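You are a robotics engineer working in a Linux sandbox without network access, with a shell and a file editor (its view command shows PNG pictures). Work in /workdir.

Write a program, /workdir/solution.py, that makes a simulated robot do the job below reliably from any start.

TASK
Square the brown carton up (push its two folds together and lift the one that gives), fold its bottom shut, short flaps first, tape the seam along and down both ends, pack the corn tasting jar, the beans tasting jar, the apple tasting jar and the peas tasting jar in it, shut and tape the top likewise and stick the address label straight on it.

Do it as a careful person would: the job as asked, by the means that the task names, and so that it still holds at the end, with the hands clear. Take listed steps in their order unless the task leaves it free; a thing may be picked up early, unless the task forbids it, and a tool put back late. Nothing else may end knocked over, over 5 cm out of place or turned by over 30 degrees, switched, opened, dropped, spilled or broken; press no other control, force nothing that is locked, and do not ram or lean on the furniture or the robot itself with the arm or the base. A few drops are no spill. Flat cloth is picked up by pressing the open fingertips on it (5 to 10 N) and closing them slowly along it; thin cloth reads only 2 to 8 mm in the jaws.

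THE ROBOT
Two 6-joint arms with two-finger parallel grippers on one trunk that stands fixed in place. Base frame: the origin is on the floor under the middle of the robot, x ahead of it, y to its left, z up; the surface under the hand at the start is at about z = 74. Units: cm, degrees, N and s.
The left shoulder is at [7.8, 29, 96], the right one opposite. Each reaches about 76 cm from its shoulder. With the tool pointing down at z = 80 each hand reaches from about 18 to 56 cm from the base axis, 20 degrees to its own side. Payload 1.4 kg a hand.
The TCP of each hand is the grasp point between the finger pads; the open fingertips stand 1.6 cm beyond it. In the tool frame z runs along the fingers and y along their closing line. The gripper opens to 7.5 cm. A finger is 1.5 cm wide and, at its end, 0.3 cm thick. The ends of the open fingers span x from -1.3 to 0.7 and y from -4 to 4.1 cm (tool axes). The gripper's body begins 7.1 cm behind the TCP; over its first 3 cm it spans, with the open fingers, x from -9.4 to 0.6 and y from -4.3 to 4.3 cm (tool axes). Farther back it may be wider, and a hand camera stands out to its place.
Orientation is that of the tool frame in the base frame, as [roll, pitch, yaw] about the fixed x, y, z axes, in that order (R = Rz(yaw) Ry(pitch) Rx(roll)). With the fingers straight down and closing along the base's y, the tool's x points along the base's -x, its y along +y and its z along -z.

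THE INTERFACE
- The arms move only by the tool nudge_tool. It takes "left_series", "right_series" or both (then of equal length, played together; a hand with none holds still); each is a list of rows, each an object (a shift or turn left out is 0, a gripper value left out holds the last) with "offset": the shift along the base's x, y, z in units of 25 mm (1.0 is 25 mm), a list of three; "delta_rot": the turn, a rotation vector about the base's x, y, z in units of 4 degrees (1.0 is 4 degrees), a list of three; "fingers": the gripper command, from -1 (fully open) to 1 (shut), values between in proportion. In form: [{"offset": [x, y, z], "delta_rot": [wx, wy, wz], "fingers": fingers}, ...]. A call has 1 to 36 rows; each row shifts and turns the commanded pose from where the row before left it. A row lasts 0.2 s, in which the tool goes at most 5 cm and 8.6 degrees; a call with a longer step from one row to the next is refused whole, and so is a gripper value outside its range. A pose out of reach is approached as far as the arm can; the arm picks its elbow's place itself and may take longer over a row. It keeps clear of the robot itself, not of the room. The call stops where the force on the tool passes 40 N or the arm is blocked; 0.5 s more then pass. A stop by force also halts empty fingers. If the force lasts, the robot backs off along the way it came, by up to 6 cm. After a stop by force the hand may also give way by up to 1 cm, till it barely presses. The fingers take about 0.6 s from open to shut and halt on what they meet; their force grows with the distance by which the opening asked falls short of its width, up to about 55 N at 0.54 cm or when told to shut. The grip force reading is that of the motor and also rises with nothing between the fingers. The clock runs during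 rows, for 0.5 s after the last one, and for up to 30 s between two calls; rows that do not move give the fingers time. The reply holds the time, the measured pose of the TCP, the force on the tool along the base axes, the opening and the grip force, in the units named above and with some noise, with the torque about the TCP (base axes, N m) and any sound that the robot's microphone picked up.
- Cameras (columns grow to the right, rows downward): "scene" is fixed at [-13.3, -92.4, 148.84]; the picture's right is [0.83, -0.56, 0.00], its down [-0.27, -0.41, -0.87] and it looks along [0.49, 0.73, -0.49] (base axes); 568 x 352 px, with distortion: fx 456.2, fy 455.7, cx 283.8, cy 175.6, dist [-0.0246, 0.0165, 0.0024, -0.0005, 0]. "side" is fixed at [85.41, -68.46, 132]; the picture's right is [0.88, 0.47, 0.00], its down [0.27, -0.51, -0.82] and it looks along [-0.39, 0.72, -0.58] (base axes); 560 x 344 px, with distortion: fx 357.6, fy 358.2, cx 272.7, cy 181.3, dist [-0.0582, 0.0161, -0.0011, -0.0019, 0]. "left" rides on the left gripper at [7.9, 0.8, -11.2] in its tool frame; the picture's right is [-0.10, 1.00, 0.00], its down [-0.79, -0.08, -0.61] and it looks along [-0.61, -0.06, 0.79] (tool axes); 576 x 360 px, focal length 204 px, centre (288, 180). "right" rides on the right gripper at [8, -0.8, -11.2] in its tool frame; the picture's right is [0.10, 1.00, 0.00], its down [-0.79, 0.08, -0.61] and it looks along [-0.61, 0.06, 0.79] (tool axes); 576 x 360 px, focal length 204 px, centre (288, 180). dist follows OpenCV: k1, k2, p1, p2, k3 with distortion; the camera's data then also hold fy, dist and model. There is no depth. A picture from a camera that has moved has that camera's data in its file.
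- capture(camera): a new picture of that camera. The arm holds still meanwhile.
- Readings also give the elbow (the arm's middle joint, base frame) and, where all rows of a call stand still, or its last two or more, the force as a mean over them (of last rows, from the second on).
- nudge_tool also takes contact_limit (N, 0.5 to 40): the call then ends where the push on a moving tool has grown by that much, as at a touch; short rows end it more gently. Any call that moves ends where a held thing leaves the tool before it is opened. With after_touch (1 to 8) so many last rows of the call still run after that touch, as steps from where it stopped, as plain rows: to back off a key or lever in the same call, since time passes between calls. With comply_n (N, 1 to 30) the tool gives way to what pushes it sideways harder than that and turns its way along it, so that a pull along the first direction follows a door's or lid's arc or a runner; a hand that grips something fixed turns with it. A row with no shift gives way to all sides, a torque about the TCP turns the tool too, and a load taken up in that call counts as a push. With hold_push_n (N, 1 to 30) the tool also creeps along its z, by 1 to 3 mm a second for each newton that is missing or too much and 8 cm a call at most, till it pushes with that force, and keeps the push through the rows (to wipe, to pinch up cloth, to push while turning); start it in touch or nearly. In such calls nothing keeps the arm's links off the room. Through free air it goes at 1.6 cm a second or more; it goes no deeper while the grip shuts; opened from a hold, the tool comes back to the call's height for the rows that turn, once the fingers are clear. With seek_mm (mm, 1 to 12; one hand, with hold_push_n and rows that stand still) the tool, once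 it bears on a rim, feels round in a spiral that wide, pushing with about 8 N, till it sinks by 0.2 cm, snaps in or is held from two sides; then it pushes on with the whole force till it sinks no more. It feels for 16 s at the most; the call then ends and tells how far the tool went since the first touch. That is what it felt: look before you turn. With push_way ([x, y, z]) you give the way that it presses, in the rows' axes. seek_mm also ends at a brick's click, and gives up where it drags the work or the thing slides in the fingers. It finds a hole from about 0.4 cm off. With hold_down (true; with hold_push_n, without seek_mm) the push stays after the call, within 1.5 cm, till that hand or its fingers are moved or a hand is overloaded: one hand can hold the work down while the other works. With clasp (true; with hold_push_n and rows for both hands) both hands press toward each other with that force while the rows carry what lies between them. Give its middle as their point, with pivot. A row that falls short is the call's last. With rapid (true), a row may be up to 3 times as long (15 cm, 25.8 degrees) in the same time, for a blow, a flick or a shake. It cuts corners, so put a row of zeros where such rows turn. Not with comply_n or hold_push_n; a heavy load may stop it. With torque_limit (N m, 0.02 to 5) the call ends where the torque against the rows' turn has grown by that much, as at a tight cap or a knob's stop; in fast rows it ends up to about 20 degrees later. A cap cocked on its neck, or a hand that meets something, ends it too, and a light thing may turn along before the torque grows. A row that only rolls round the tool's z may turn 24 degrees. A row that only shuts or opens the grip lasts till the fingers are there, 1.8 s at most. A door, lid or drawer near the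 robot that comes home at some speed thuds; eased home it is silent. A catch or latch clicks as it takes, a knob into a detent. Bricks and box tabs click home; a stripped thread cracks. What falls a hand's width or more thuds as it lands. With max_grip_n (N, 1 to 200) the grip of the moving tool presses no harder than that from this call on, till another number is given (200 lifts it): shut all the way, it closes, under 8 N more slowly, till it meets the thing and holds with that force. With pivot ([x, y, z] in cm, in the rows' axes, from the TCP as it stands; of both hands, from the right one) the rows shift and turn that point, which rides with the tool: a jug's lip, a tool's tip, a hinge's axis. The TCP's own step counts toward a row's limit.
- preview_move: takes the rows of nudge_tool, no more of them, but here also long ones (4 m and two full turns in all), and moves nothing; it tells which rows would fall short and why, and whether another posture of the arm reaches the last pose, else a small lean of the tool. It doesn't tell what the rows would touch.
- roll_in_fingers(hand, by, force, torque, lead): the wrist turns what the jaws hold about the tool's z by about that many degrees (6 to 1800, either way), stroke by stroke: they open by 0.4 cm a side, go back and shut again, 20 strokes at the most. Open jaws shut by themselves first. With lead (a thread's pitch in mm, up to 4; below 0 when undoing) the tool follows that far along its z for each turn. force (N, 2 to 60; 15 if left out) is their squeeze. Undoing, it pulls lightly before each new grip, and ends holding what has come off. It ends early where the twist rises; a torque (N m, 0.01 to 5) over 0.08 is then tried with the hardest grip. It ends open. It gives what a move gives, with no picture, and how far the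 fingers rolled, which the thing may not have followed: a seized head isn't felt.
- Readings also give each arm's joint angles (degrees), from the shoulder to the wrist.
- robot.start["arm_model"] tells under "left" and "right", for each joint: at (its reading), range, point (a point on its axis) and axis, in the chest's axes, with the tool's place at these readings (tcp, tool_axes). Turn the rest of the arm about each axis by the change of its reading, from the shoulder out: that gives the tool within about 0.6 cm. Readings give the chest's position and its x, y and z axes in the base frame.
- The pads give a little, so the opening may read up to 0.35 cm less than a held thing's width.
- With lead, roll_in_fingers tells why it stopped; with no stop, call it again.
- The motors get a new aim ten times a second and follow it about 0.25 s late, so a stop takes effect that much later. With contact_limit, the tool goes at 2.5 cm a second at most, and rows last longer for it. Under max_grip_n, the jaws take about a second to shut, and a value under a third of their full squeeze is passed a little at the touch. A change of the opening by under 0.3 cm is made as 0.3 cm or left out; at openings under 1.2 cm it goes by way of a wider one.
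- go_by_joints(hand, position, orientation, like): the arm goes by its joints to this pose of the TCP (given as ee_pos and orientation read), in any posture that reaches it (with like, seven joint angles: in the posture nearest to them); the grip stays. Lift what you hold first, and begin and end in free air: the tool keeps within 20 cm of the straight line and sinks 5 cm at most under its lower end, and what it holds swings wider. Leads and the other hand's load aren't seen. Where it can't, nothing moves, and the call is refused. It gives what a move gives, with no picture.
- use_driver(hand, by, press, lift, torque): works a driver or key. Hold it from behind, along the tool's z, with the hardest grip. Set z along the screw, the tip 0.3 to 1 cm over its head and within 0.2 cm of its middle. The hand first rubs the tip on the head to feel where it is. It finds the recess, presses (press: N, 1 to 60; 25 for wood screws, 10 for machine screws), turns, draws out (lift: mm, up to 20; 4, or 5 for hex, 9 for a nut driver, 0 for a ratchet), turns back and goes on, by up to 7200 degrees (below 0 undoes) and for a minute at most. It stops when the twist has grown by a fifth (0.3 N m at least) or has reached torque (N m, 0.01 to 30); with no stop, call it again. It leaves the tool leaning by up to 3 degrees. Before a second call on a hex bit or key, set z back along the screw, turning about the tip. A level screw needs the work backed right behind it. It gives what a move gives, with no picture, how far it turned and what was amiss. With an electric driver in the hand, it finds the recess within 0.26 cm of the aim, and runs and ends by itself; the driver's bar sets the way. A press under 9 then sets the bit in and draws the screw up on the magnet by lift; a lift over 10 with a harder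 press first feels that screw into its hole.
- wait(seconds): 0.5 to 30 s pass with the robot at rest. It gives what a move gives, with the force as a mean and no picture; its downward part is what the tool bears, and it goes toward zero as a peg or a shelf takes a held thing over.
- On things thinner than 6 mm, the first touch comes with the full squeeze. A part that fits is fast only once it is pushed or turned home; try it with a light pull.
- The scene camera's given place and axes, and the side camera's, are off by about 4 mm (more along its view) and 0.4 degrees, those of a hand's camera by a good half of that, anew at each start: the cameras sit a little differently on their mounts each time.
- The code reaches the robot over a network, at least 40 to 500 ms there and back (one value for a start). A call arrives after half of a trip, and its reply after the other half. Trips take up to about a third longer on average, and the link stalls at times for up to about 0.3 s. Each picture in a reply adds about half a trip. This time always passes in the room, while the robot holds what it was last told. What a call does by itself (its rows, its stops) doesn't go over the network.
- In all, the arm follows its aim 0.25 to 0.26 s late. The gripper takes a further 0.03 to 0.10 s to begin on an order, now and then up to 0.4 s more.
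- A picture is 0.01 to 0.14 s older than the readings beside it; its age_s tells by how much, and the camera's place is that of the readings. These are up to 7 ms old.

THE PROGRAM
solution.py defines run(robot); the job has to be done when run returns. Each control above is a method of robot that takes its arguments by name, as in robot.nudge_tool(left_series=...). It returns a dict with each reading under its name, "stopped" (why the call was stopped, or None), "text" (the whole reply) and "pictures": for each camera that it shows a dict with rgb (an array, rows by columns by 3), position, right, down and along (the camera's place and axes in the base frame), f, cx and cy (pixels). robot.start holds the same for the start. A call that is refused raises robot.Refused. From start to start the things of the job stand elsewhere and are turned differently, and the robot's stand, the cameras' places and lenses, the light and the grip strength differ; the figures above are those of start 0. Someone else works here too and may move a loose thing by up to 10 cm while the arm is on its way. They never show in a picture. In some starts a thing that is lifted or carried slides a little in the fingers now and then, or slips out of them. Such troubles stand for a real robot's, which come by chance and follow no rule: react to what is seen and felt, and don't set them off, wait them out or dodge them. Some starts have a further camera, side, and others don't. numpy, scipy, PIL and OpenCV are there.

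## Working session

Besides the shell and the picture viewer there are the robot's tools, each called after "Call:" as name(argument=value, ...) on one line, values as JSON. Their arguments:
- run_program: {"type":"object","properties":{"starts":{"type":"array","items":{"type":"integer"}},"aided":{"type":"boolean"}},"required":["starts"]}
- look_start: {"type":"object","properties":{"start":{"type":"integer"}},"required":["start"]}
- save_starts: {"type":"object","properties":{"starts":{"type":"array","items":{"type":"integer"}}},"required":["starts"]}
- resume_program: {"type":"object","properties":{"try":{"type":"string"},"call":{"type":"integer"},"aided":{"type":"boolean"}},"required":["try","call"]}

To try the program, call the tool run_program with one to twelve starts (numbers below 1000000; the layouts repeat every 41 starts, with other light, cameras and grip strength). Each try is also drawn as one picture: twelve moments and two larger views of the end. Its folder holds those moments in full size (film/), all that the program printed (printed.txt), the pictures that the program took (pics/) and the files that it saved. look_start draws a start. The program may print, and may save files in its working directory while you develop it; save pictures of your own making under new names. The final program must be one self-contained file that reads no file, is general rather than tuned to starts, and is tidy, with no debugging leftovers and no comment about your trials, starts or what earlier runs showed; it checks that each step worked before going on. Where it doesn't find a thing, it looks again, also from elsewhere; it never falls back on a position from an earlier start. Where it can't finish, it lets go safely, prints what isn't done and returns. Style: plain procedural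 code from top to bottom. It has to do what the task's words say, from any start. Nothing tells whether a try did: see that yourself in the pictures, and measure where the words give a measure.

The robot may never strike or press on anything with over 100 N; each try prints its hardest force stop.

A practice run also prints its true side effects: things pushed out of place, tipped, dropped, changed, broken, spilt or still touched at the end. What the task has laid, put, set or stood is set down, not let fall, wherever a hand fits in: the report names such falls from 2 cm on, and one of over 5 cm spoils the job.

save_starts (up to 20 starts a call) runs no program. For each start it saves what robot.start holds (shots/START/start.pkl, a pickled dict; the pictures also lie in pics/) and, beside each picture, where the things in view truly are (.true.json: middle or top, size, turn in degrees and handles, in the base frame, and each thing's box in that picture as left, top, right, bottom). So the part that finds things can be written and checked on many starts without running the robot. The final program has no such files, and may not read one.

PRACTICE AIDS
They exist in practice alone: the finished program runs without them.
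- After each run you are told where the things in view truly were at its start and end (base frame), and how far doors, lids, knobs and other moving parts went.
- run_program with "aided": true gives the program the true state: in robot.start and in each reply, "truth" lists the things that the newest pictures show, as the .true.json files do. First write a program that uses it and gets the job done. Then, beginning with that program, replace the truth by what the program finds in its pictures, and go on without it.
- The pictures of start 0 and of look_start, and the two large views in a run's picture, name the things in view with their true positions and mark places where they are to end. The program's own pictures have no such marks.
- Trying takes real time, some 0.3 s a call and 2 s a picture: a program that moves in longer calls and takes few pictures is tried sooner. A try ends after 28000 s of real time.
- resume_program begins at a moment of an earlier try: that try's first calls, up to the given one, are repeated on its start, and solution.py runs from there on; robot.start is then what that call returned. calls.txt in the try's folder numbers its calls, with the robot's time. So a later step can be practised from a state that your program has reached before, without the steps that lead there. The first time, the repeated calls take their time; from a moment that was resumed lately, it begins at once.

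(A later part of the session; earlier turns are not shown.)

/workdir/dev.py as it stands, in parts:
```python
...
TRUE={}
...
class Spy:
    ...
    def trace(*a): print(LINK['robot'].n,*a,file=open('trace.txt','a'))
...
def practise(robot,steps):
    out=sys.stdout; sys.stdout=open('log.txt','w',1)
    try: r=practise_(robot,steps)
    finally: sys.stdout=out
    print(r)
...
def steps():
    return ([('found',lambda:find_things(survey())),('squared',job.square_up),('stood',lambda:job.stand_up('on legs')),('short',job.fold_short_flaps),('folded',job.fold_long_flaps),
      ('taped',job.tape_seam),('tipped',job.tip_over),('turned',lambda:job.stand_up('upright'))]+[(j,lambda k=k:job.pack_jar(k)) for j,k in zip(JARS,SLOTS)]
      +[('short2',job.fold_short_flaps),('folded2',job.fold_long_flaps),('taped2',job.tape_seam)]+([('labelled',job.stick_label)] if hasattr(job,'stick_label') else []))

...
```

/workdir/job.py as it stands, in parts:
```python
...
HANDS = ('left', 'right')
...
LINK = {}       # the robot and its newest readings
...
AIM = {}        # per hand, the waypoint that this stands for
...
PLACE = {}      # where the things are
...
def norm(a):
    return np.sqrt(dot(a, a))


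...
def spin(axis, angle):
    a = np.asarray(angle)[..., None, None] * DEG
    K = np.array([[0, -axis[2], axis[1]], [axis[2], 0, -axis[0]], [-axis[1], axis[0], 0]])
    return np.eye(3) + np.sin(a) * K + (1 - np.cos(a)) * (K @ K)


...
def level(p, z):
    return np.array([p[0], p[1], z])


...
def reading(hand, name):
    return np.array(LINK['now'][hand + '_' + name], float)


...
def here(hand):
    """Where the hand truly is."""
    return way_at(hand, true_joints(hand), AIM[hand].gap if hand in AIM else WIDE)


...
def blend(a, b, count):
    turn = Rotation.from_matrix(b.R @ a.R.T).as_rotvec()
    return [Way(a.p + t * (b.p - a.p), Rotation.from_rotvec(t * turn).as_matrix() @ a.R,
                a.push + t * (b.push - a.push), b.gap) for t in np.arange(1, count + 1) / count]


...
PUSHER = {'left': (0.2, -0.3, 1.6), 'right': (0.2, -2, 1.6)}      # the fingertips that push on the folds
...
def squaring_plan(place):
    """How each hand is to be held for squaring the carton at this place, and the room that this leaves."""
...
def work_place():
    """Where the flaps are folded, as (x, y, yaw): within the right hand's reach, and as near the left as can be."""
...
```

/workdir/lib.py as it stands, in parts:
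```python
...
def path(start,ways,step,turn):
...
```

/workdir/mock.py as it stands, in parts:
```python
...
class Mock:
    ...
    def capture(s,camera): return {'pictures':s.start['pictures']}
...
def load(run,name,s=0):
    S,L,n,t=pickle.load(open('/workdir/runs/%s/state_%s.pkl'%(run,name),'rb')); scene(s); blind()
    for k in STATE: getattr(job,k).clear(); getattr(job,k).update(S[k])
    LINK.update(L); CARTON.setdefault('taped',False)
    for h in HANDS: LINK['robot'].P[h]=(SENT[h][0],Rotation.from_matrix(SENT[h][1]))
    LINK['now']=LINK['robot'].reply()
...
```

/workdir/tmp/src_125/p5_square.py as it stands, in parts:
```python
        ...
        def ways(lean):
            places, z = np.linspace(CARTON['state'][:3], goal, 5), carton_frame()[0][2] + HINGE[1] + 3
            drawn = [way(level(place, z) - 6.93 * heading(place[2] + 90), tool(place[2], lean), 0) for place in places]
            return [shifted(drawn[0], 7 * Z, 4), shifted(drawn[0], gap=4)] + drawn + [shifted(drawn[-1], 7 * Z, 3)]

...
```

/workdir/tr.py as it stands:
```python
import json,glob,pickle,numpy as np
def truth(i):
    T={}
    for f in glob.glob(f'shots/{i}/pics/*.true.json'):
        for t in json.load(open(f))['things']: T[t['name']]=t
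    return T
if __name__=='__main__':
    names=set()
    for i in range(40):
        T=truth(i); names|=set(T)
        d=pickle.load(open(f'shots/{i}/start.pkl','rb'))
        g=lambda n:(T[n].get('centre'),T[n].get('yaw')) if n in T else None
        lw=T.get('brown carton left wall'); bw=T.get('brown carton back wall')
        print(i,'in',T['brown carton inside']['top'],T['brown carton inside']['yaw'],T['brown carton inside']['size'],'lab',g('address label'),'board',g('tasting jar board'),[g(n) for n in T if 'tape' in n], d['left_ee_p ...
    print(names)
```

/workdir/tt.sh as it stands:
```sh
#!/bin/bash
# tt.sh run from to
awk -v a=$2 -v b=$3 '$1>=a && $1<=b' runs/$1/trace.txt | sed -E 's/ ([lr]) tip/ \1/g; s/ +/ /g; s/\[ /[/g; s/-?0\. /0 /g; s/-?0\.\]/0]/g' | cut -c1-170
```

```bash
cd /workdir && cat runs/135_start118/log.txt; ./tt.sh 135_start118 46 100; echo; ./tt.sh 135_start129 46 135 | grep -v 'travel\|settle'
```

```text
== found n46 t69
  STOP 75 stopped in row 9 (left hand): the force on the tool passed its limit at 41 N (th
  STOP 94 stopped in row 3 (left hand): the force on the tool passed its limit at 46 N (th
  STOP 95 stopped in row 1 (left hand): the force on the tool passed its limit at 44 N (th
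FAILED squared n95 RuntimeError('a move was cut short') square_up:1310 raise_walls:1264 hands_at:1255
== failed n96 t134
47 travel l[33.2 27.5 95.9] d[0.1 -0.1 0.1] F[1 0 2] T[0 0 0] w7.5
48 travel r[30.9 -39.7 96.2] d[0.1 0.1 0 ] F[0 -1 0] T[0 0 0] w7.5
49 travel l[38.7 -8.9 81.3] d[-0.5 0.2 0.4] F[-2 2 0] T[0 0 0] w0.0
50 travel r[63.7 -13.1 81.2] d[-0.2 -0.1 0.3] F[-4 -1 0] T[0 0 0] w0.0
53 settle flat carton 3 [53.2 -7.5 14.5] 0.42
54 travel r[63.7 -13.1 81.1] d[-0.2 -0.1 0.2] F[-2 0 0] T[0 0 0] w0.0
55 slide_flat l[38.9 -9.1 75.9] d[-0.3 0 0.3] F[0 -1 0] T[0 0 0] w0.0 r[63.8 -13.1 75.8] d[-0.1 -0.1 0.2] F[-2 0 1] T[0 0 0] w0.0
57 slide_flat l[37.3 -1.6 75.6] d[-0.3 -0.2 0 ] F[1 0 -1] T[0 0 0] w0.0 r[42.8 -25.8 75.7] d[0.2 0.1 0.1] F[1 0 0] T[0 0 0] w0.0
58 slide_flat l[37.4 -1.5 80.8] d[-0.2 -0.1 -0.1] F[1 -1 1] T[0 0 0] w0.0 r[42.6 -25.9 80.8] d[0 0 -0.1] F[0 0 -2] T[0 -0.1 0 ] w0.0
61 settle flat carton 3 [43.9 -14.2 -51.1] 0.43
62 travel r[53.7 -26.8 80.3] d[-0.1 0 0.2] F[-5 1 0] T[0 0 0] w4.0
63 travel l[32.6 0 79.1] d[-0.1 0 -0.1] F[1 -1 -1] T[0 0 0] w0.0
66 settle flat carton 3 [43.7 -14. -51.1] 0.38
67 travel r[53.8 -26.8 80.4] d[-0.1 0 0.2] F[-2 0 0] T[0 0 0] w4.0
68 raise_walls l[33. -0.6 75.2] d[-0.2 0 0.1] F[0 1 1] T[0 0 0] w0.0 r[53.2 -25.9 76.1] d[0 0.1 0 ] F[3 0 0] T[0 0 0] w4.0
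69 hands_at l[32.7 -0.3 73.9] d[-0.5 0.3 0.1] F[-6 15 26] T[0 0 0] w0.0 r[53.1 -26. 75. ] d[0 0 0.1] F[-2 -2 8] T[-0.1 -0.1 0 ] w4.0
70 hands_at l[32.7 -0.2 74. ] d[-0.5 0.3 0.1] F[-4 13 18] T[-0.1 0.1 -0.1] w0.0 r[53.1 -26.1 75. ] d[0 -0.1 0 ] F[-3 0 3] T[0 0 0] w4.0
71 hands_at l[32.6 -0.2 73.9] d[-0.5 0.4 0.2] F[-9 20 29] T[0 0 0] w0.0 r[53.2 -26.1 75.4] d[0.1 -0.1 -0.2] F[3 0 0] T[0 0 0] w4.0
72 hands_at l[32.6 -0.2 73.9] d[-0.5 0.4 0.2] F[-9 20 29] T[0 0 0.1] w0.0 r[53.2 -26.1 75.6] d[0 -0.1 -0.1] F[-1 0 0] T[0 0 0] w4.0
73 raise_walls r[52.2 -24.8 75.5] d[0.1 -0.1 -0.2] F[-2 1 0] T[0 0 0] w4.0
74 raise_walls l[32.5 -0.1 73.9] d[-0.4 0.1 0.2] F[-7 16 15] T[0 0.1 0 ] w0.0 r[51.8 -24.2 75.7] d[0 0.1 -0.1] F[7 -5 1] T[-0.1 -0.1 0 ] w4.1
76 raise_walls l[38.5 -4.8 79.3] d[5.2 -4.2 5.3] F[-1 1 1] T[0 0 0] w0.0 r[44.3 -18.9 79.7] d[-6.9 4.8 2.1] F[-2 0 1] T[0 0 0] w4.0
76 raise_walls l[38.5 -4.8 79.3] d[5.2 -4.2 5.3] F[-1 1 1] T[0 0 0] w0.0 r[44.3 -18.9 79.7] d[-6.9 4.8 2.1] F[-2 0 1] T[0 0 0] w4.0
77 raise_walls l[34.5 -1.4 74.9] d[1.6 -1.3 1.1] F[3 -2 4] T[0 0 0] w0.0 r[49.7 -23.1 76.5] d[-2. 1.2 0.7] F[-5 1 3] T[0 0 0] w4.0
78 raise_walls l[33.5 -0.7 79.7] d[0.3 -0.1 -0.1] F[0 -1 -1] T[0 0 0] w0.0 r[52.1 -25.3 81.3] d[-1. 0.6 0.4] F[-4 2 1] T[0 0 0] w4.0
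79 travel r[52.6 -25.9 80.6] d[-1. 0.7 0.4] F[-3 1 1] T[0 0 0] w4.0
80 travel r[53.6 -26.7 80.1] d[0 0 0] F[-5 2 0] T[0 0 0] w4.0
81 travel l[32.9 0 79.1] d[0.3 -0.2 0 ] F[1 -1 -1] T[0 0 0] w0.0
84 settle flat carton 3 [43. -12.5 -49.1] 0.39
85 travel r[53.5 -24.7 80.1] d[0.1 0 0 ] F[4 -1 -1] T[0 0 0] w4.0
86 travel l[31.7 1.3 79. ] d[0.3 0 -0.1] F[1 0 -1] T[0 0 -0.1] w0.0
89 settle flat carton 3 [43.2 -12.7 -49.2] 0.37
90 travel r[53.5 -24.7 80.1] d[0.1 0 -0.1] F[2 0 0] T[0 0 0] w4.0
91 raise_walls l[32.4 0.4 75.2] d[0.2 0.1 0 ] F[-1 1 0] T[0 0 0] w0.0 r[53.1 -24.6 76.2] d[0 -0.3 0 ] F[0 0 0] T[0 0 0] w4.0
92 hands_at l[32.1 0.6 74. ] d[-0.1 0.3 0.2] F[-8 19 30] T[0 0.1 0 ] w0.0 r[53.1 -24.8 74.9] d[0.1 -0.4 0.1] F[-3 -2 8] T[-0.1 -0.1 0 ] w4.0
93 hands_at l[32.1 0.6 74. ] d[-0.1 0.3 0 ] F[-7 18 25] T[-0.1 0.1 0 ] w0.0 r[53.1 -24.7 74.9] d[0.1 -0.4 0 ] F[-1 -1 5] T[0 -0.1 0 ] w4.0
95 hands_at l[32. 0.7 74. ] d[0 0 0] F[-1 5 7] T[0 0 0] w0.0 r[53.1 -24.5 75.4] d[0 0 0] F[3 0 0] T[0 0 0] w4.0
95 hands_at l[32. 0.7 74. ] d[0 0 0] F[-1 5 7] T[0 0 0] w0.0 r[53.1 -24.5 75.4] d[0 0 0] F[3 0 0] T[0 0 0] w4.0

55 slide_flat l[41.4 1.2 75.6] d[-0.1 0 0 ] F[-2 1 1] T[0 0 0] w0.0 r[25. -20 75.6] d[-0.1 0.2 0 ] F[1 -1 0] T[0 0 0] w0.0
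56 slide_flat l[43.4 -3.3 75.4] d[-0.2 0.4 -0.2] F[0 0 0] T[0 0 0] w0.0 r[28. -25.5 75.6] d[-0.2 0.3 0 ] F[0 0 0] T[0 0 0] w0.0
57 slide_flat l[43.7 -3.6 80.7] d[0 0.1 -0.2] F[0 0 -1] T[0 -0.1 0 ] w0.0 r[28. -25.6 80.7] d[-0.1 0.2 -0.2] F[0 0 0] T[0 0 0] w0.0
67 raise_walls l[44.1 0.7 75.6] d[0 0 0.3] F[0 0 0] T[0 0 0] w0.0 r[25.5 -25.6 76.1] d[0 0.2 0.1] F[-1 -1 0] T[0 0 0] w4.0
68 hands_at l[44. 0.9 74.1] d[-0.1 0.2 0.2] F[4 0 8] T[0 0.1 0 ] w0.0 r[25.5 -25.7 75.2] d[0 0 0.5] F[2 -7 17] T[-0.4 0.1 0.1] w4.0
69 hands_at l[44. 0.9 74.1] d[-0.1 0.2 0 ] F[-1 0 3] T[0 0 0] w0.0 r[25.7 -25.7 75.2] d[0.2 0.1 0 ] F[1 -4 6] T[-0.1 0 0 ] w4.0
70 hands_at l[44.2 0.8 74.1] d[0.1 0.1 0.3] F[1 0 2] T[0 0 0] w0.0 r[25.5 -25.6 75.8] d[0 0.1 0 ] F[0 0 -1] T[0 0 0] w4.0
71 hands_at l[44.2 0.8 74.1] d[0.1 0.1 0.3] F[2 0 3] T[0.1 0 0 ] w0.0 r[25.5 -25.6 75.8] d[0 0.1 0 ] F[-1 0 0] T[0 0 0] w4.0
72 raise_walls r[26.3 -24.4 75.9] d[-0.1 0.1 0 ] F[-1 -1 0] T[0 0 0] w4.0
73 raise_walls l[44.1 0.6 74. ] d[0.1 0 0.2] F[8 8 10] T[0.1 0 0 ] w0.0 r[26.4 -24.3 75.8] d[-0.1 0.1 0 ] F[-3 -6 -1] T[-0.1 0 0.1] w4.0
74 raise_walls l[39.6 -2.9 75.1] d[-4. -3.2 1.2] F[2 0 -1] T[0 0 0] w0.0 r[30.6 -21.8 79.3] d[3.7 2. 1.6] F[0 0 0] T[0 0 0] w4.0
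75 raise_walls l[43. 0.2 74.1] d[-1.1 -0.5 0.3] F[0 -2 4] T[0 0.1 0 ] w0.0 r[26.9 -23.9 76.3] d[0.5 0.6 0.4] F[1 0 0] T[0 0 0] w4.0
76 raise_walls l[43.9 0.7 79.8] d[-0.1 0 -0.1] F[-1 0 -1] T[0 0 0] w0.0 r[25.5 -25.5 80.8] d[0 0.2 0.1] F[0 0 0] T[0 0 0] w4.0
88 raise_walls l[43.7 -0.2 75.5] d[0.1 0 0.2] F[-1 -1 0] T[0 0 0] w0.0 r[24.8 -26.5 76. ] d[0 0.1 0 ] F[-1 0 1] T[0 0 0] w4.0
89 hands_at l[43.6 -0.1 74.1] d[0 0.2 0.1] F[1 2 8] T[0 0 0] w0.0 r[24.7 -26.5 75.2] d[-0.1 0.1 0.5] F[2 -9 19] T[-0.4 0.1 0.2] w4.0
90 hands_at l[43.6 0 74.1] d[0 0.2 0 ] F[1 0 5] T[0 0 0] w0.0 r[24.9 -26.5 75.3] d[0.1 0 0 ] F[0 0 3] T[0 0 0] w4.0
91 hands_at l[43.6 -0.2 74. ] d[-0.1 0.1 0.3] F[-3 2 4] T[0 0 0] w0.0 r[24.8 -26.5 75.7] d[0 0.1 0 ] F[1 -1 -1] T[0 0 0] w4.0
92 hands_at l[43.6 -0.2 74.1] d[0 0 0.3] F[-1 1 3] T[0 0 0] w0.0 r[24.7 -26.4 75.7] d[-0.1 0.1 0 ] F[0 0 -1] T[0 0 0] w4.0
93 raise_walls r[25.6 -25.3 75.8] d[-0.2 0 0.1] F[-1 0 1] T[0 0 0] w4.0
94 raise_walls l[43.6 -0.3 74. ] d[0 0.1 0.3] F[6 9 10] T[0.1 0 0 ] w0.0 r[25.8 -25.2 75.7] d[0 0 0] F[-5 -6 1] T[-0.1 0.1 0 ] w4.1
95 raise_walls l[39.3 -4. 75.2] d[-3.9 -3.3 1.3] F[0 0 0] T[0 0 0] w0.0 r[29.7 -22.7 79.3] d[3.5 2. 1.8] F[2 0 0] T[0 0 0] w4.0
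96 raise_walls l[42.5 -0.8 74. ] d[-1. -0.6 0.3] F[-6 0 3] T[0 0 0] w0.0 r[26.1 -24.8 76.2] d[0.4 0.5 0.4] F[1 0 4] T[0 0 0.1] w4.0
97 raise_walls l[43.7 -0.5 79.9] d[0.1 -0.2 0 ] F[3 -2 -1] T[0 0.1 0 ] w0.0 r[24.9 -26.4 80.9] d[0.1 0.2 0.2] F[1 0 0] T[0 0 0] w4.0
109 raise_walls l[41.7 -2.7 75.5] d[0 0 0.3] F[0 0 1] T[0 0 0] w0.0 r[23. -29.1 76.1] d[-0.1 0.1 0.1] F[-1 0 1] T[0 0 0] w4.0
110 hands_at l[41.6 -2.6 74.1] d[-0.1 0.1 0.2] F[2 2 10] T[0.1 0 0 ] w0.0 r[23.1 -29.3 75.2] d[0 0 0.5] F[3 -9 19] T[-0.4 0.1 0.2] w4.0
111 hands_at l[41.6 -2.6 74.1] d[-0.1 0.1 0 ] F[0 1 2] T[0 0 0] w0.0 r[23.3 -29.3 75.3] d[0.1 -0.1 0 ] F[0 0 3] T[0 0 0] w4.0
112 hands_at l[41.7 -2.6 74.1] d[0 0.1 0.3] F[-2 1 1] T[0 0 0] w0.0 r[23.1 -29.2 76.2] d[0 0.1 0.2] F[1 0 -1] T[0 0 0] w4.0
113 hands_at l[41.8 -2.7 74.1] d[0.1 0 0.3] F[1 1 2] T[0 0 0] w0.0 r[23.1 -29.2 76.2] d[0 0.1 0.2] F[-1 0 0] T[0 0 0] w4.0
114 raise_walls r[23.8 -27.9 76.1] d[-0.2 0 0.2] F[-2 -1 1] T[0 0 0] w4.0
115 raise_walls l[41.7 -2.8 74.1] d[0.1 0 0.2] F[7 9 10] T[0.1 0 0 ] w0.0 r[24.2 -27.9 76.2] d[0.1 -0.1 0.2] F[-5 -4 0] T[-0.1 0 0 ] w4.0
116 raise_walls l[37.7 -6. 75.6] d[-3.6 -2.9 1.6] F[1 1 0] T[0 0 0] w0.0 r[27.8 -25.2 79.5] d[3.2 2.1 1.8] F[-1 1 -1] T[0 0 0] w4.0
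117 raise_walls l[40.7 -3.1 74.1] d[-0.9 -0.4 0.3] F[-5 0 3] T[0 0 0] w0.0 r[24.4 -27.7 76.3] d[0.4 0.3 0.3] F[-2 0 1] T[0 0 0] w4.0
118 raise_walls l[41.7 -2.9 79.9] d[0 -0.2 0 ] F[-3 0 0] T[0 0 0] w0.0 r[23.1 -29. 80.8] d[-0.1 0.3 0.2] F[0 0 0] T[0 0 0] w4.0
132 slide_flat l[39.4 -8.1 75.9] d[0 0 0.3] F[0 0 0] T[0 0 0] w0.0 r[24.7 -30.8 76.1] d[-0.1 0 0.5] F[0 0 1] T[0 0 0] w0.0
133 slide_flat l[43.6 -3.9 75.5] d[-0.1 -0.2 -0.1] F[0 0 0] T[-0.1 0 0 ] w0.0 r[28.2 -25.7 75.8] d[0 0.1 0.2] F[1 0 0] T[0 0 0] w0.0
134 slide_flat l[43.6 -3.8 80.8] d[-0.1 -0.1 -0.1] F[0 1 0] T[0 0 0] w0.0 r[28.3 -25.9 81.2] d[0.2 -0.1 0.3] F[0 0 -2] T[0 0 0] w0.0
```

```bash
cd /workdir && for r in runs/135_start{101,116,119,125,127,130,134,161} runs/129_start{82,83,85,92}; do echo $r $(grep -c hands_at $r/trace.txt) $(grep 'settle flat' $r/trace.txt | tail -1 | cut -d' ' -f5-); n=$(grep hands_at $r/trace.txt | tail -1 | cut -d' ' -f1); ./tt.sh ${r#runs/} $((n-3)) $((n+3)) | sed -n '1p;6,7p' | sed 's/T\[[^]]*\]//g; s/w[0-9.]*//g'; done
```

```text
runs/135_start101 4 3 [ 36.2 -24.6 -95.9] 0.45
72 hands_at l[38.2 -7.2 74.2] d[0 0.4 0.3] F[-10 8 18]   r[34.9 -40 74.9] d[0.1 -0.1 0.1] F[-1 -1 10]  
77 raise_alls l[37.9 -7.4 74.2] d[-0.3 0.1 0.3] F[-5 10 11]   r[35. -38.1 75.5] d[0 -0.2 -0.3] F[0 -8 0]  
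78 raise_alls l[37.7 -7.1 74. ] d[-0.4 0.6 0.1] F[-5 24 13]   r[35.2 -38.1 76.7] d[0.2 -0.6 -0.6] F[-1 -18 0]  
runs/135_start116 4 3 [ 40.8 -30.4 -96.3] 0.45
86 hands_at l[42.6 -13.2 74.1] d[-0.2 0.3 0.2] F[0 4 12]   r[39. -45.7 75.2] d[-0.1 -0.1 0.3] F[0 -1 9]  
91 raise_alls l[42.4 -13.1 74. ] d[-0.5 0.3 0.2] F[2 10 10]   r[39.2 -43.7 75.8] d[-0.1 0.1 0.1] F[-1 -8 2]  
92 raise_alls l[42.2 -12.9 74. ] d[-0.6 0.7 0.2] F[2 22 7]   r[39.6 -43.8 77. ] d[0.2 -0.4 -0.4] F[-1 -19 1]  
runs/135_start119 4 3 [ 44.8 -29.8 -97.1] 0.39
68 hands_at l[46.8 -12.4 74.1] d[-0.3 0.4 0.2] F[-3 6 10]   r[42.7 -44.8 75.4] d[0 0 0.6] F[-4 -1 17]  
73 raise_alls l[46.9 -12.6 74.1] d[-0.2 0.2 0.2] F[0 10 10]   r[42.8 -43.5 75.9] d[-0.1 -0.3 -0.2] F[-2 -8 0]  
74 raise_alls l[46.8 -12.5 73.9] d[-0.3 0.5 0.1] F[3 23 8]   r[42.8 -43.5 77. ] d[-0.1 -0.8 -0.7] F[-4 -20 2]  
runs/135_start125 4 3 [ 45.5 -11.8 -93.4] 0.40
54 hands_at l[46.3 5.4 74.3] d[-0.4 0.1 0.4] F[-2 7 15]   r[44.9 -27.1 74.7] d[0.1 -0.1 -0.1] F[-2 0 4]  
59 raise_alls l[46.3 5.5 74.2] d[-0.5 0.2 0.2] F[-1 12 12]   r[44.9 -25.2 75.5] d[0 0 0] F[-1 -6 -2]  
60 raise_alls l[46.2 5.5 74. ] d[-0.5 0.5 0 ] F[-4 29 16]   r[45. -25.1 76.6] d[0.1 -0.2 -0.5] F[0 -19 1]  
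runs/135_start127 12 3 [ 46.6 -9.4 -86.1] 0.39
102 hands_at l[45.6 7.7 74.3] d[-0.1 0 0.4] F[-19 8 24]   r[47.6 -24.6 74.8] d[-0.1 0 -0.1] F[-2 -1 10]  
107 raise_alls l[45.5 7.7 74.2] d[-0.2 0.2 0.1] F[-18 16 22]   r[47.8 -23.2 75.4] d[0.2 -0.2 -0.4] F[-2 -8 1]  
108 raise_alls l[45.4 7.9 74. ] d[-0.3 0.6 -0.1] F[-16 26 22]   r[47.7 -23.1 76.6] d[0.2 -0.4 -0.8] F[3 -20 2]  
runs/135_start130 4 3 [ 41.8 -15.1 -75.9] 0.36
68 hands_at l[37.3 1.8 74.1] d[-0.5 0.3 0.2] F[-9 11 26]   r[46. -30 74.8] d[0.3 -0.1 0 ] F[-1 -1 6]  
73 raise_alls l[37.2 2.1 74. ] d[-0.6 0.1 0.2] F[-8 15 22]   r[45.3 -27.8 75.4] d[0.2 0 -0.1] F[3 -7 1]  
74 raise_alls l[37. 2.4 73.8] d[-0.8 0.7 0 ] F[-12 27 22]   r[45.7 -27.7 76.6] d[0.6 -0.3 -0.6] F[7 -18 0]  
runs/135_start134 4 3 [ 39.2 -16.2 -67.4] 0.40
68 hands_at l[32.3 0 74. ] d[-0.5 0.3 0.1] F[-3 9 17]   r[45.2 -30.4 75. ] d[0.1 -0.1 0.1] F[-1 -1 7]  
73 raise_alls l[32.2 0.1 73.9] d[-0.4 0.1 0.2] F[-5 11 11]   r[44.4 -28.1 75.4] d[0.1 0.2 -0.1] F[1 -6 1]  
74 raise_alls l[32.4 0.1 73.7] d[-0.3 0.3 0 ] F[-8 19 4]   r[44.9 -28.4 76.4] d[0.7 -0.5 -0.7] F[8 -17 2]  
runs/135_start161 4 3 [ 44.7 -22.1 -97.5] 0.44
68 hands_at l[46.9 -4.9 74.1] d[-0.3 0.2 0.2] F[1 1 10]   r[42.6 -37.3 74.8] d[-0.1 -0.1 -0.1] F[-1 -1 5]  
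73 raise_alls l[46.8 -5. 74. ] d[-0.4 0.2 0.2] F[2 9 10]   r[43. -35.5 75.5] d[0 0 -0.1] F[0 -9 5]  
74 raise_alls l[46.7 -4.9 73.9] d[-0.5 0.5 0.1] F[1 24 9]   r[43.1 -35.5 76.8] d[0.1 -0.4 -0.4] F[-2 -19 0]  
runs/129_start82 8 3 [ 54. -20.2 -86.9] 0.39
75 hands_at l[52.9 -2.8 74. ] d[-0.4 0.2 0.1] F[1 1 8]   r[54.3 -35.3 74.9] d[-0.3 0.1 0.1] F[0 -2 9]  
80 raise_alls l[52.9 -3. 74. ] d[-0.4 0.2 0.2] F[2 10 8]   r[54.6 -33.7 75.4] d[0 0.1 -0.1] F[-1 -8 0]  
81 raise_alls l[52.8 -2.8 73.8] d[-0.5 0.5 0.1] F[1 20 7]   r[54.8 -33.6 76.6] d[0.2 -0.2 -0.5] F[-1 -18 2]  
runs/129_start83 4 3 [ 39.6 -28.5 -76.5] 0.43
68 hands_at l[35.3 -11.4 74.1] d[-0.4 0.4 0.2] F[-2 7 13]   r[43.3 -43.5 75. ] d[0.2 -0.1 0.1] F[1 -1 9]  
73 raise_alls l[35.3 -11.7 74.1] d[-0.3 -0.1 0.2] F[-1 6 4]   r[43. -41.5 75.3] d[0.3 -0.2 -0.2] F[0 -8 0]  
74 raise_alls l[35.1 -11.4 73.9] d[-0.6 0.3 0.1] F[-3 18 5]   r[43.5 -41.5 76.4] d[0.9 -0.5 -0.8] F[6 -20 1]  
runs/129_start85 4 3 [ 43.7 -22.5 -75.8] 0.40
68 hands_at l[39.3 -5.5 74.1] d[-0.4 0.4 0.2] F[-7 9 20]   r[47.5 -37.6 74.9] d[0.1 -0.3 0 ] F[1 -2 9]  
73 raise_alls l[39.1 -5.3 74. ] d[-0.5 0.2 0.2] F[-6 11 11]   r[47.1 -35. 75.4] d[0.2 0.1 -0.2] F[3 -7 0]  
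74 raise_alls l[39.2 -5. 73.8] d[-0.5 0.6 0 ] F[-8 22 10]   r[47.6 -35.2 76.4] d[0.8 -0.4 -0.8] F[4 -18 1]  
runs/129_start92 4 3 [ 40.8 -17.5 -125.5] 0.40
68 hands_at l[50.6 -3.5 74. ] d[-0.4 0.2 0.1] F[-1 2 8]   r[32. -30 74.9] d[-0.1 0 0.1] F[-2 -2 13]  
73 raise_alls l[50.6 -3.6 74. ] d[-0.2 0.3 0.3] F[8 10 11]   r[33. -28.7 75.6] d[0 0.1 0 ] F[-5 -4 0]  
74 raise_alls l[50.6 -3.7 73.8] d[-0.1 0.4 0.1] F[11 22 16]   r[33. -28.6 77.1] d[-0.3 -0.1 -0.1] F[-11 -15 0]  
```

```bash
cd /workdir && for r in 135_start127 129_start82; do ./tt.sh $r 46 100 | grep -v 'travel\|settle\|slide' | sed 's/T\[[^]]*\]//g; s/ w[0-9.]*//g' | awk '/hands_at/{c++; if(c%4==1)print; k=0; next} {k++; if(k==2||k==3)print}'; done; cat > solution.py <<'E'
import sys; sys.path.insert(0,'/workdir')
from dev import *
def run(robot):
    m0=job.move
    def tell():
        LINK['robot'].capture(camera='right'); T={k:t for k,t in TRUE.items() if t['call']>LINK['robot'].moved}
        A=spin(Z,PLACE['flat carton'][2]); o=level(PLACE['flat carton'],74)
        print(*['%s%s F%s'%(h[0],((here(h).p+here(h).R@PUSHER[h]-o)@A).round(1),(reading(h,'force')@A).round().astype(int)) for h in HANDS],*['%s %s %.1f'%(k,((np.array(T[k]['centre'])-o)@A).round(1),T[k]['now']) for k in ('right wall',) if k in T])
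    def move(ways,**k):
        if traceback.extract_stack()[-2].name!='both': return m0(ways,**k)
        for ws in zip(*ways.values()):
            B={h:blend(AIM[h],w,6 if norm(AIM[h].push-w.push)>10 else 1) for h,w in zip(ways,ws)}
            for i in range(min(map(len,B.values()))): m0({h:[b[i] if len(b)==min(map(len,B.values())) else b[-1]] for h,b in B.items()},**k); tell()
    job.move=move
    r0=job.raise_walls
    def rw(*a):
        print(a[1:]); r0(*a); raise RuntimeError('enough')
    job.raise_walls=rw
    practise(robot,steps())
E
```

```text
68 hands_at l[44.6 6.7 74.2] d[-0.4 0.2 0.3] F[-5 9 18]  r[48. -25.9 74.7] d[0.1 -0.2 -0.1] F[-2 -1 6] 
73 raise_walls l[44.5 6.7 74.2] d[-0.5 0.1 0.2] F[-5 16 16]  r[47.9 -24.1 75.2] d[0.2 -0.2 -0.2] F[-2 -9 0] 
74 raise_walls l[45.2 6.7 74.1] d[0.2 0.4 0.1] F[-6 24 11]  r[48. -24.3 76.2] d[0.3 -0.7 -0.7] F[1 -21 1] 
85 hands_at l[44.9 7.2 74.2] d[-0.3 0 0.3] F[-6 8 17]  r[47.7 -25.2 74.8] d[0 -0.2 -0.1] F[-1 0 7] 
90 raise_walls l[44.8 7.2 74.2] d[-0.4 0.1 0.1] F[-4 15 16]  r[47.7 -23.6 75. ] d[0.1 -0.2 -0.4] F[3 -9 -1] 
91 raise_walls l[45.3 7.1 74. ] d[0 0.3 0 ] F[-11 25 15]  r[47.9 -23.9 76. ] d[0.4 -0.8 -1. ] F[2 -21 0] 
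54 hands_at l[53.2 -1.9 74. ] d[-0.3 0.4 0.1] F[2 2 9]  r[54. -34.6 74.9] d[-0.3 0 0.1] F[-2 -3 9] 
59 raise_walls l[53. -1.9 74. ] d[-0.4 0.2 0.3] F[0 10 10]  r[54.5 -32.5 75.7] d[0.2 0.1 0 ] F[-1 -7 0] 
60 raise_walls l[53.2 -7.7 76.4] d[-0.2 -5.1 2.6] F[-2 2 0]  r[51.9 -26. 78.9] d[-2.2 5.9 1.5] F[1 0 0] 
75 hands_at l[52.9 -2.8 74. ] d[-0.4 0.2 0.1] F[1 1 8]  r[54.3 -35.3 74.9] d[-0.3 0.1 0.1] F[0 -2 9] 
80 raise_walls l[52.9 -3. 74. ] d[-0.4 0.2 0.2] F[2 10 8]  r[54.6 -33.7 75.4] d[0 0.1 -0.1] F[-1 -8 0] 
81 raise_walls l[52.8 -2.8 73.8] d[-0.5 0.5 0.1] F[1 20 7]  r[54.8 -33.6 76.6] d[0.2 -0.2 -0.5] F[-1 -18 2] 
```

Call:
resume_program(try="135_start129", call=46, aided=true)

```text
start 129: the program ran to its end; ended at 134 s after 62 calls; force stops 0; side effects: none; picture: runs/136_start129/film.png
truly, at the start (base frame, cm): brown carton middle [36.0, -3.4, 74.2], turned -128.0 degrees; corn tasting jar middle [27.8, 14.2, 77.9], turned 11.0 degrees; brown carton inside top [32.8, -1.0, 81.1], turned -128.0 degrees; beans tasting jar middle [36.7, 15.9, 77.9], turned 11.0 degrees; apple tasting jar middle [26.2, 22.7, 77.9], turned 11.0 degrees; peas tasting jar middle [35.0, 24.4, 77.9], turned 11.0 degrees; address label middle [46.5, 16.1, 81.5], turned -91.0 degrees; brown carton back bottom flap middle [21.4, -9.2, 75.0], turned to 0.0 degrees (shut 90.0, open 0.0); brown carton front bottom flap middle [29.6, 1.5, 74.2], turned to 0.0 degrees (shut 90.0, open 0.0); brown carton left bottom flap middle [31.6, 3.4, 74.8], turned to 0.0 degrees (shut 90.0, open 0.0); brown carton back wall middle [27.7, -14.1, 75.0], turned to 178.0 degrees (shut 90.0, open 0.0); brown carton left wall middle [37.6, -1.2, 74.8], turned to 2.0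 degrees (shut 90.0, open 0.0); brown carton back top flap middle [34.1, -19.0, 75.0], turned to 0.0 degrees (shut 90.0, open 0.0); brown carton front top flap middle [42.3, -8.3, 74.2], turned to 0.0 degrees (shut 90.0, open 0.0); brown carton left top flap middle [43.7, -5.9, 74.8], turned to 0.0 degrees (shut 90.0, open 0.0); tasting jar board middle [31.4, 19.3, 74.4], turned 11.0 degrees
truly, at the end (base frame, cm): brown carton middle [36.3, -10.4, 74.2], turned -124.0 degrees; corn tasting jar middle [27.8, 14.2, 77.9], turned 11.0 degrees; brown carton inside top [33.0, -8.2, 81.1], turned -124.0 degrees; beans tasting jar middle [36.7, 15.9, 77.9], turned 11.0 degrees; apple tasting jar middle [26.2, 22.7, 77.9], turned 11.0 degrees; peas tasting jar middle [35.0, 24.4, 77.9], turned 11.0 degrees; address label middle [46.5, 16.1, 81.5], turned -91.0 degrees; brown carton right wall middle [27.3, -23.9, 74.4], turned to 2.0 degrees (shut 90.0, open 0.0); brown carton back wall middle [28.8, -21.6, 75.0], turned to 178.0 degrees (shut 90.0, open 0.0); brown carton right bottom flap middle [20.9, -19.7, 74.4], turned to 0.0 degrees (shut 90.0, open 0.0); brown carton back top flap middle [35.5, -26.0, 75.0], turned to 0.0 degrees (shut 90.0, open 0.0); brown carton back bottom flap middle [22.1, -17.2, 75.0], turned to 0.0 degrees (shut 90.0, open 0.0); brown carton left wall middle [37.8, -8.1, 74.8], turned to 2.0 degrees (shut 90.0, open 0.0); brown carton left top flap middle [44.1, -12.3, 74.8], turned to 0.0 degrees (shut 90.0, open 0.0); brown carton left bottom flap middle [31.5, -3.9, 74.8], turned to 0.0 degrees (shut 90.0, open 0.0); label feeder middle [49.8, 16.0, 77.7], turned -91.0 degrees
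truly, parts that move: brown carton back bottom flap turns from 90 (shut) to 0 (open) degrees: 0 at the start, 0 to 0 on the way, 0 at the end; brown carton front bottom flap turns from 90 (shut) to 0 (open) degrees: 0 at the start, 0 to 0 on the way, 0 at the end; brown carton left bottom flap turns from 90 (shut) to 0 (open) degrees: 0 at the start, 0 to 0 on the way, 0 at the end; brown carton back wall turns from 90 (shut) to 0 (open) degrees: 178 at the start, 178 to 178 on the way, 178 at the end; brown carton left wall turns from 90 (shut) to 0 (open) degrees: 2 at the start, 2 to 2 on the way, 2 at the end; brown carton back top flap turns from 90 (shut) to 0 (open) degrees: 0 at the start, 0 to 0 on the way, 0 at the end; brown carton front top flap turns from 90 (shut) to 0 (open) degrees: 0 at the start, 0 to 0 on the way, 0 at the end; brown carton left top flap turns from 90 (shut) to 0 (open) degrees: 0 at the start, 0 to 0 on the way, 0 at the end
FAILED squared n103 RuntimeError('enough') square_up:1310
```

```bash
cd /workdir && cat runs/136_start129/log.txt | tr -s ' '; ls runs/136_start129/pics | tail -24 | tr '\n' ' '
```

```text
({'left': (12, 27), 'right': (-24, 25)}, 0.6)
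l[-16.9 -0.2 0.1] F[-10 2 11] r[15.3 -0. 1.2] F[6 0 0] right wall [8.4 0.5 0.4] 2.0
l[-16.9 -0.2 0.1] F[-10 1 10] r[15.3 -0.1 1.2] F[7 0 1] right wall [8.4 0.5 0.4] 2.0
l[-15.8 -0.2 0.2] F[-1 1 0] r[14. 0.3 1.9] F[0 1 0] right wall [10.9 0.5 0.4] 2.0
l[-13.7 -0.8 0.5] F[0 1 0] r[12.6 1. 2.6] F[ 0 1 -1]
l[-13.2 -0.9 0.7] F[ 1 -4 1] r[12.1 1.1 3. ] F[ 0 -1 0]
l[-12.5 -1. 0.9] F[-1 4 0] r[11.6 1.4 3.4] F[ 0 0 -1]
l[-11.9 -1.2 1.2] F[ 0 -3 2] r[11.2 1.6 3.9] F[-1 0 -2]
l[-11.3 -1.5 1.3] F[-1 4 -1] r[10.8 1.8 4.3] F[ 1 1 -1]
l[-11.3 -1.6 1.3] F[0 1 0] r[10.8 1.8 4.3] F[0 1 0]
l[-12.1 -1.4 1.1] F[0 2 0] r[11.3 1.7 3.9] F[0 0 1]
l[-13. -1.1 0.8] F[0 4 0] r[12. 1.3 3.2] F[0 0 1]
l[-13.9 -0.9 0.4] F[ 0 2 -1] r[12.7 1. 2.8] F[-1 0 0]
l[-14.5 -0.9 0.3] F[1 4 1] r[13.6 0.5 2.3] F[ 0 -2 1]
l[-15.1 -0.7 0.2] F[1 1 1] r[14.3 0.3 1.8] F[-1 1 0]
l[-15.4 -0.6 0.2] F[3 1 4] r[14.9 0. 1.4] F[-1 -1 2]
FAILED squared n103 RuntimeError('enough') square_up:1310
== failed n104 t132
106_right.json 106_right.png 108_right.json 108_right.png 110_right.json 110_right.png 112_right.json 112_right.png 115_right.json 115_right.png 117_right.json 117_right.png 119_right.json 119_right.png 121_right.json 121_right.png 125_left.json 125_left.png 126_right.json 126_right.png 127_scene.json 127_scene.png 128_side.json 128_side.png 
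```

```bash
cd /workdir && cat crop.py | head -20; ./py - <<'E'
import cv2,numpy as np
P='/workdir/runs/136_start129/pics/'
ims=[cv2.resize(cv2.imread(P+'%d_right.png'%n)[110:290,150:430],None,fx=2.3,fy=2.3,interpolation=cv2.INTER_CUBIC) for n in (108,110)]
cv2.imwrite('/workdir/tmp/a.png',np.hstack(ims))
E
```

```text
# crop.py out cols scale cx cy cz halfpx files... : crops round a base-frame point
import sys,cv2,numpy as np,json
out=sys.argv[1]; cols=int(sys.argv[2]); s=float(sys.argv[3]); P=np.array(list(map(float,sys.argv[4:7]))); hw=int(sys.argv[7]); ims=[]
for f in sys.argv[8:]:
    im=cv2.imread(f); j=json.load(open(f[:-4]+'.json')); d=P-j['position']
    u=int(j['cx']+j['f']*(d@j['right'])/(d@j['along'])); v=int(j['cy']+j['f']*(d@j['down'])/(d@j['along']))
    im=cv2.copyMakeBorder(im,400,400,400,400,cv2.BORDER_CONSTANT)[400+v-int(hw*.8):400+v+int(hw*.8),400+u-hw:400+u+hw]
    im=cv2.resize(im,None,fx=s,fy=s,interpolation=cv2.INTER_CUBIC); cv2.putText(im,f.split('/')[-1][:-4],(3,12),0,0.45,(0,255,0),1); ims.append(im)
while len(ims)%cols: ims.append(ims[0]*0)
cv2.imwrite(out,np.vstack([np.hstack(ims[i:i+cols]) for i in range(0,len(ims),cols)]))
```

View /workdir/tmp/a.png

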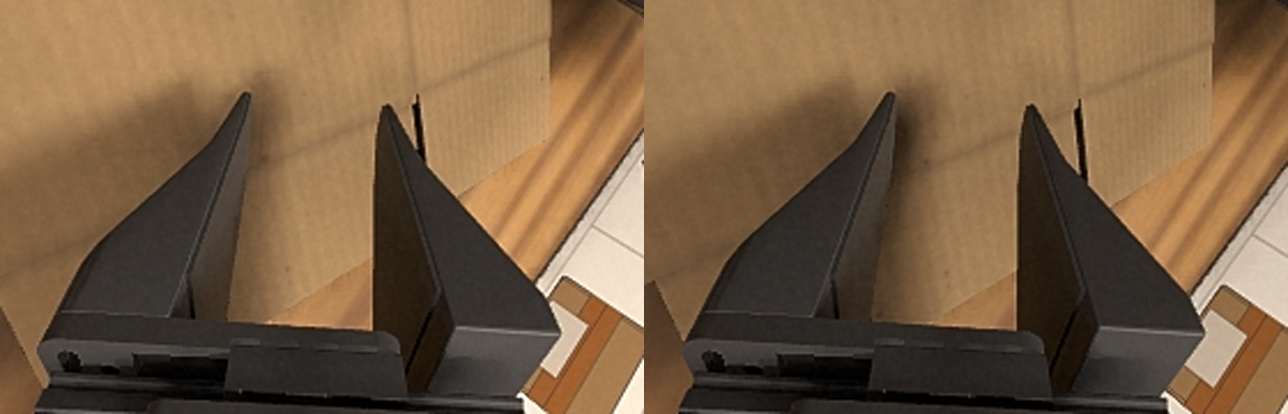

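```bash
cd /workdir && ./py - <<'E'
import cv2,numpy as np,glob
F=sorted(glob.glob('/workdir/runs/136_start129/pics/*_right.png'))[-16:]
print(F[:3])
ims=[cv2.resize(cv2.imread(f)[110:290,150:430],None,fx=2.3,fy=2.3,interpolation=cv2.INTER_CUBIC) for f in F[1:3]]
cv2.imwrite('/workdir/tmp/a.png',np.hstack(ims))
E
```

```text
['/workdir/runs/136_start129/pics/090_right.png', '/workdir/runs/136_start129/pics/093_right.png', '/workdir/runs/136_start129/pics/095_right.png']
```

View /workdir/tmp/a.png

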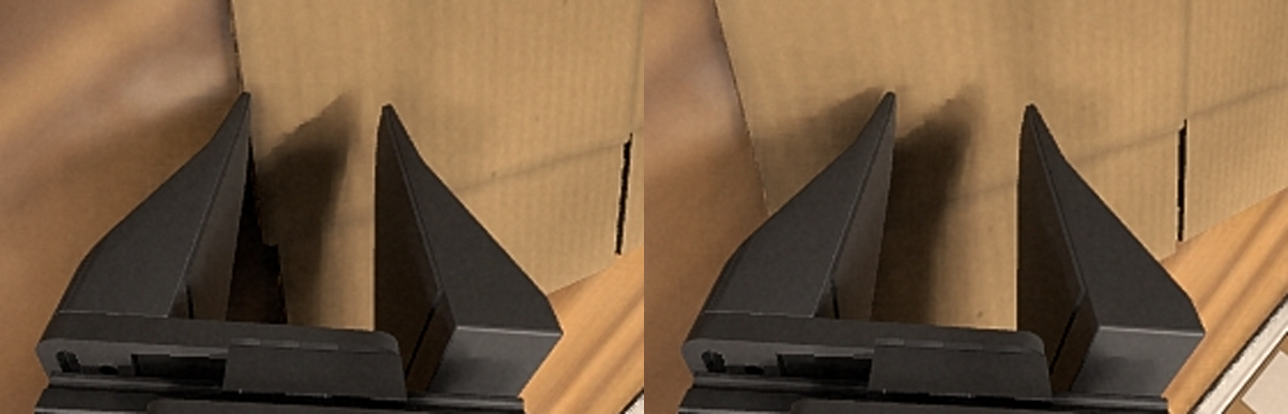

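```bash
cd /workdir && cat > tmp/t21.py <<'E'
from mock import *
import glob
for r in sorted(glob.glob('/workdir/runs/12[59]_*')+glob.glob('/workdir/runs/135_*')):
    load(r.split('/')[-1],'found'); PLACE['work']=work_place(); out=[]; last=None; c=0
    for l in open(r+'/trace.txt'):
        if 'settle flat' in l: last=np.array(l.split('[')[1].split(']')[0].split(),float)
        if 'hands_at' in l:
            c+=1
            if c%4==1: g,s=squaring_plan(last); out.append('%s l%s r%s %.1f'%(last.round().astype(int),g['left'],g['right'][0],s))
    print(r[-12:],*out)
E
./py tmp/t21.py
```

```text
125_start101 [  32  -24 -101] l(24, 33) r0 -0.1
125_start103 [ 43 -29 -65] l(24, 27) r24 0.5
125_start116 [ 46 -26 -65] l(24, 27) r24 0.3
125_start118 [ 45  -8 -54] l(0, 33) r24 0.8
125_start119 [ 45 -30 -97] l(24, 27) r24 -0.1
/125_start82 [ 54 -19 -87] l(12, 27) r24 1.0
/125_start83 [ 40 -28 -76] l(0, 33) r12 0.7
/125_start85 [ 44 -22 -75] l(24, 27) r12 1.3
/125_start87 [  47  -24 -106] l(24, 27) r12 1.0
/125_start92 [  41  -17 -125] l(24, 27) r0 0.9
/129_start82 [ 54 -19 -88] l(12, 27) r24 1.2 [ 54 -20 -87] l(12, 27) r24 1.1
/129_start83 [ 40 -28 -76] l(0, 33) r12 0.7
/129_start85 [ 44 -22 -76] l(24, 27) r12 1.3
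/129_start92 [  41  -18 -126] l(24, 27) r0 0.7
135_start101 [ 36 -25 -96] l(24, 27) r0 1.3
135_start116 [ 41 -30 -96] l(12, 27) r12 0.7
135_start118 [ 44 -14 -51] l(0, 33) r24 0.4 [ 43 -13 -49] l(0, 33) r24 0.3
135_start119 [ 45 -30 -97] l(24, 27) r24 -0.1
135_start125 [ 46 -12 -93] l(24, 33) r0 1.6
135_start127 [ 46 -10 -85] l(24, 33) r12 1.5 [ 46 -10 -86] l(24, 33) r12 1.8 [ 47  -9 -86] l(24, 33) r12 1.8
135_start129 [  34  -13 -126] l(12, 27) r-24 1.6 [  33  -14 -126] l(12, 27) r-24 2.0 [  32  -16 -126] l(12, 33) r-24 0.4 [  34  -15 -125] l(12, 33) r-24 1.2 [  33  -16 -126] l(12, 33) r-24 0.8 [  33  -16 -125] l(12, 33) r-24 0.6
135_start130 [ 42 -15 -76] l(24, 27) r0 1.2
135_start134 [ 39 -16 -67] l(0, 33) r12 1.2
135_start161 [ 45 -22 -98] l(12, 27) r12 1.0
```

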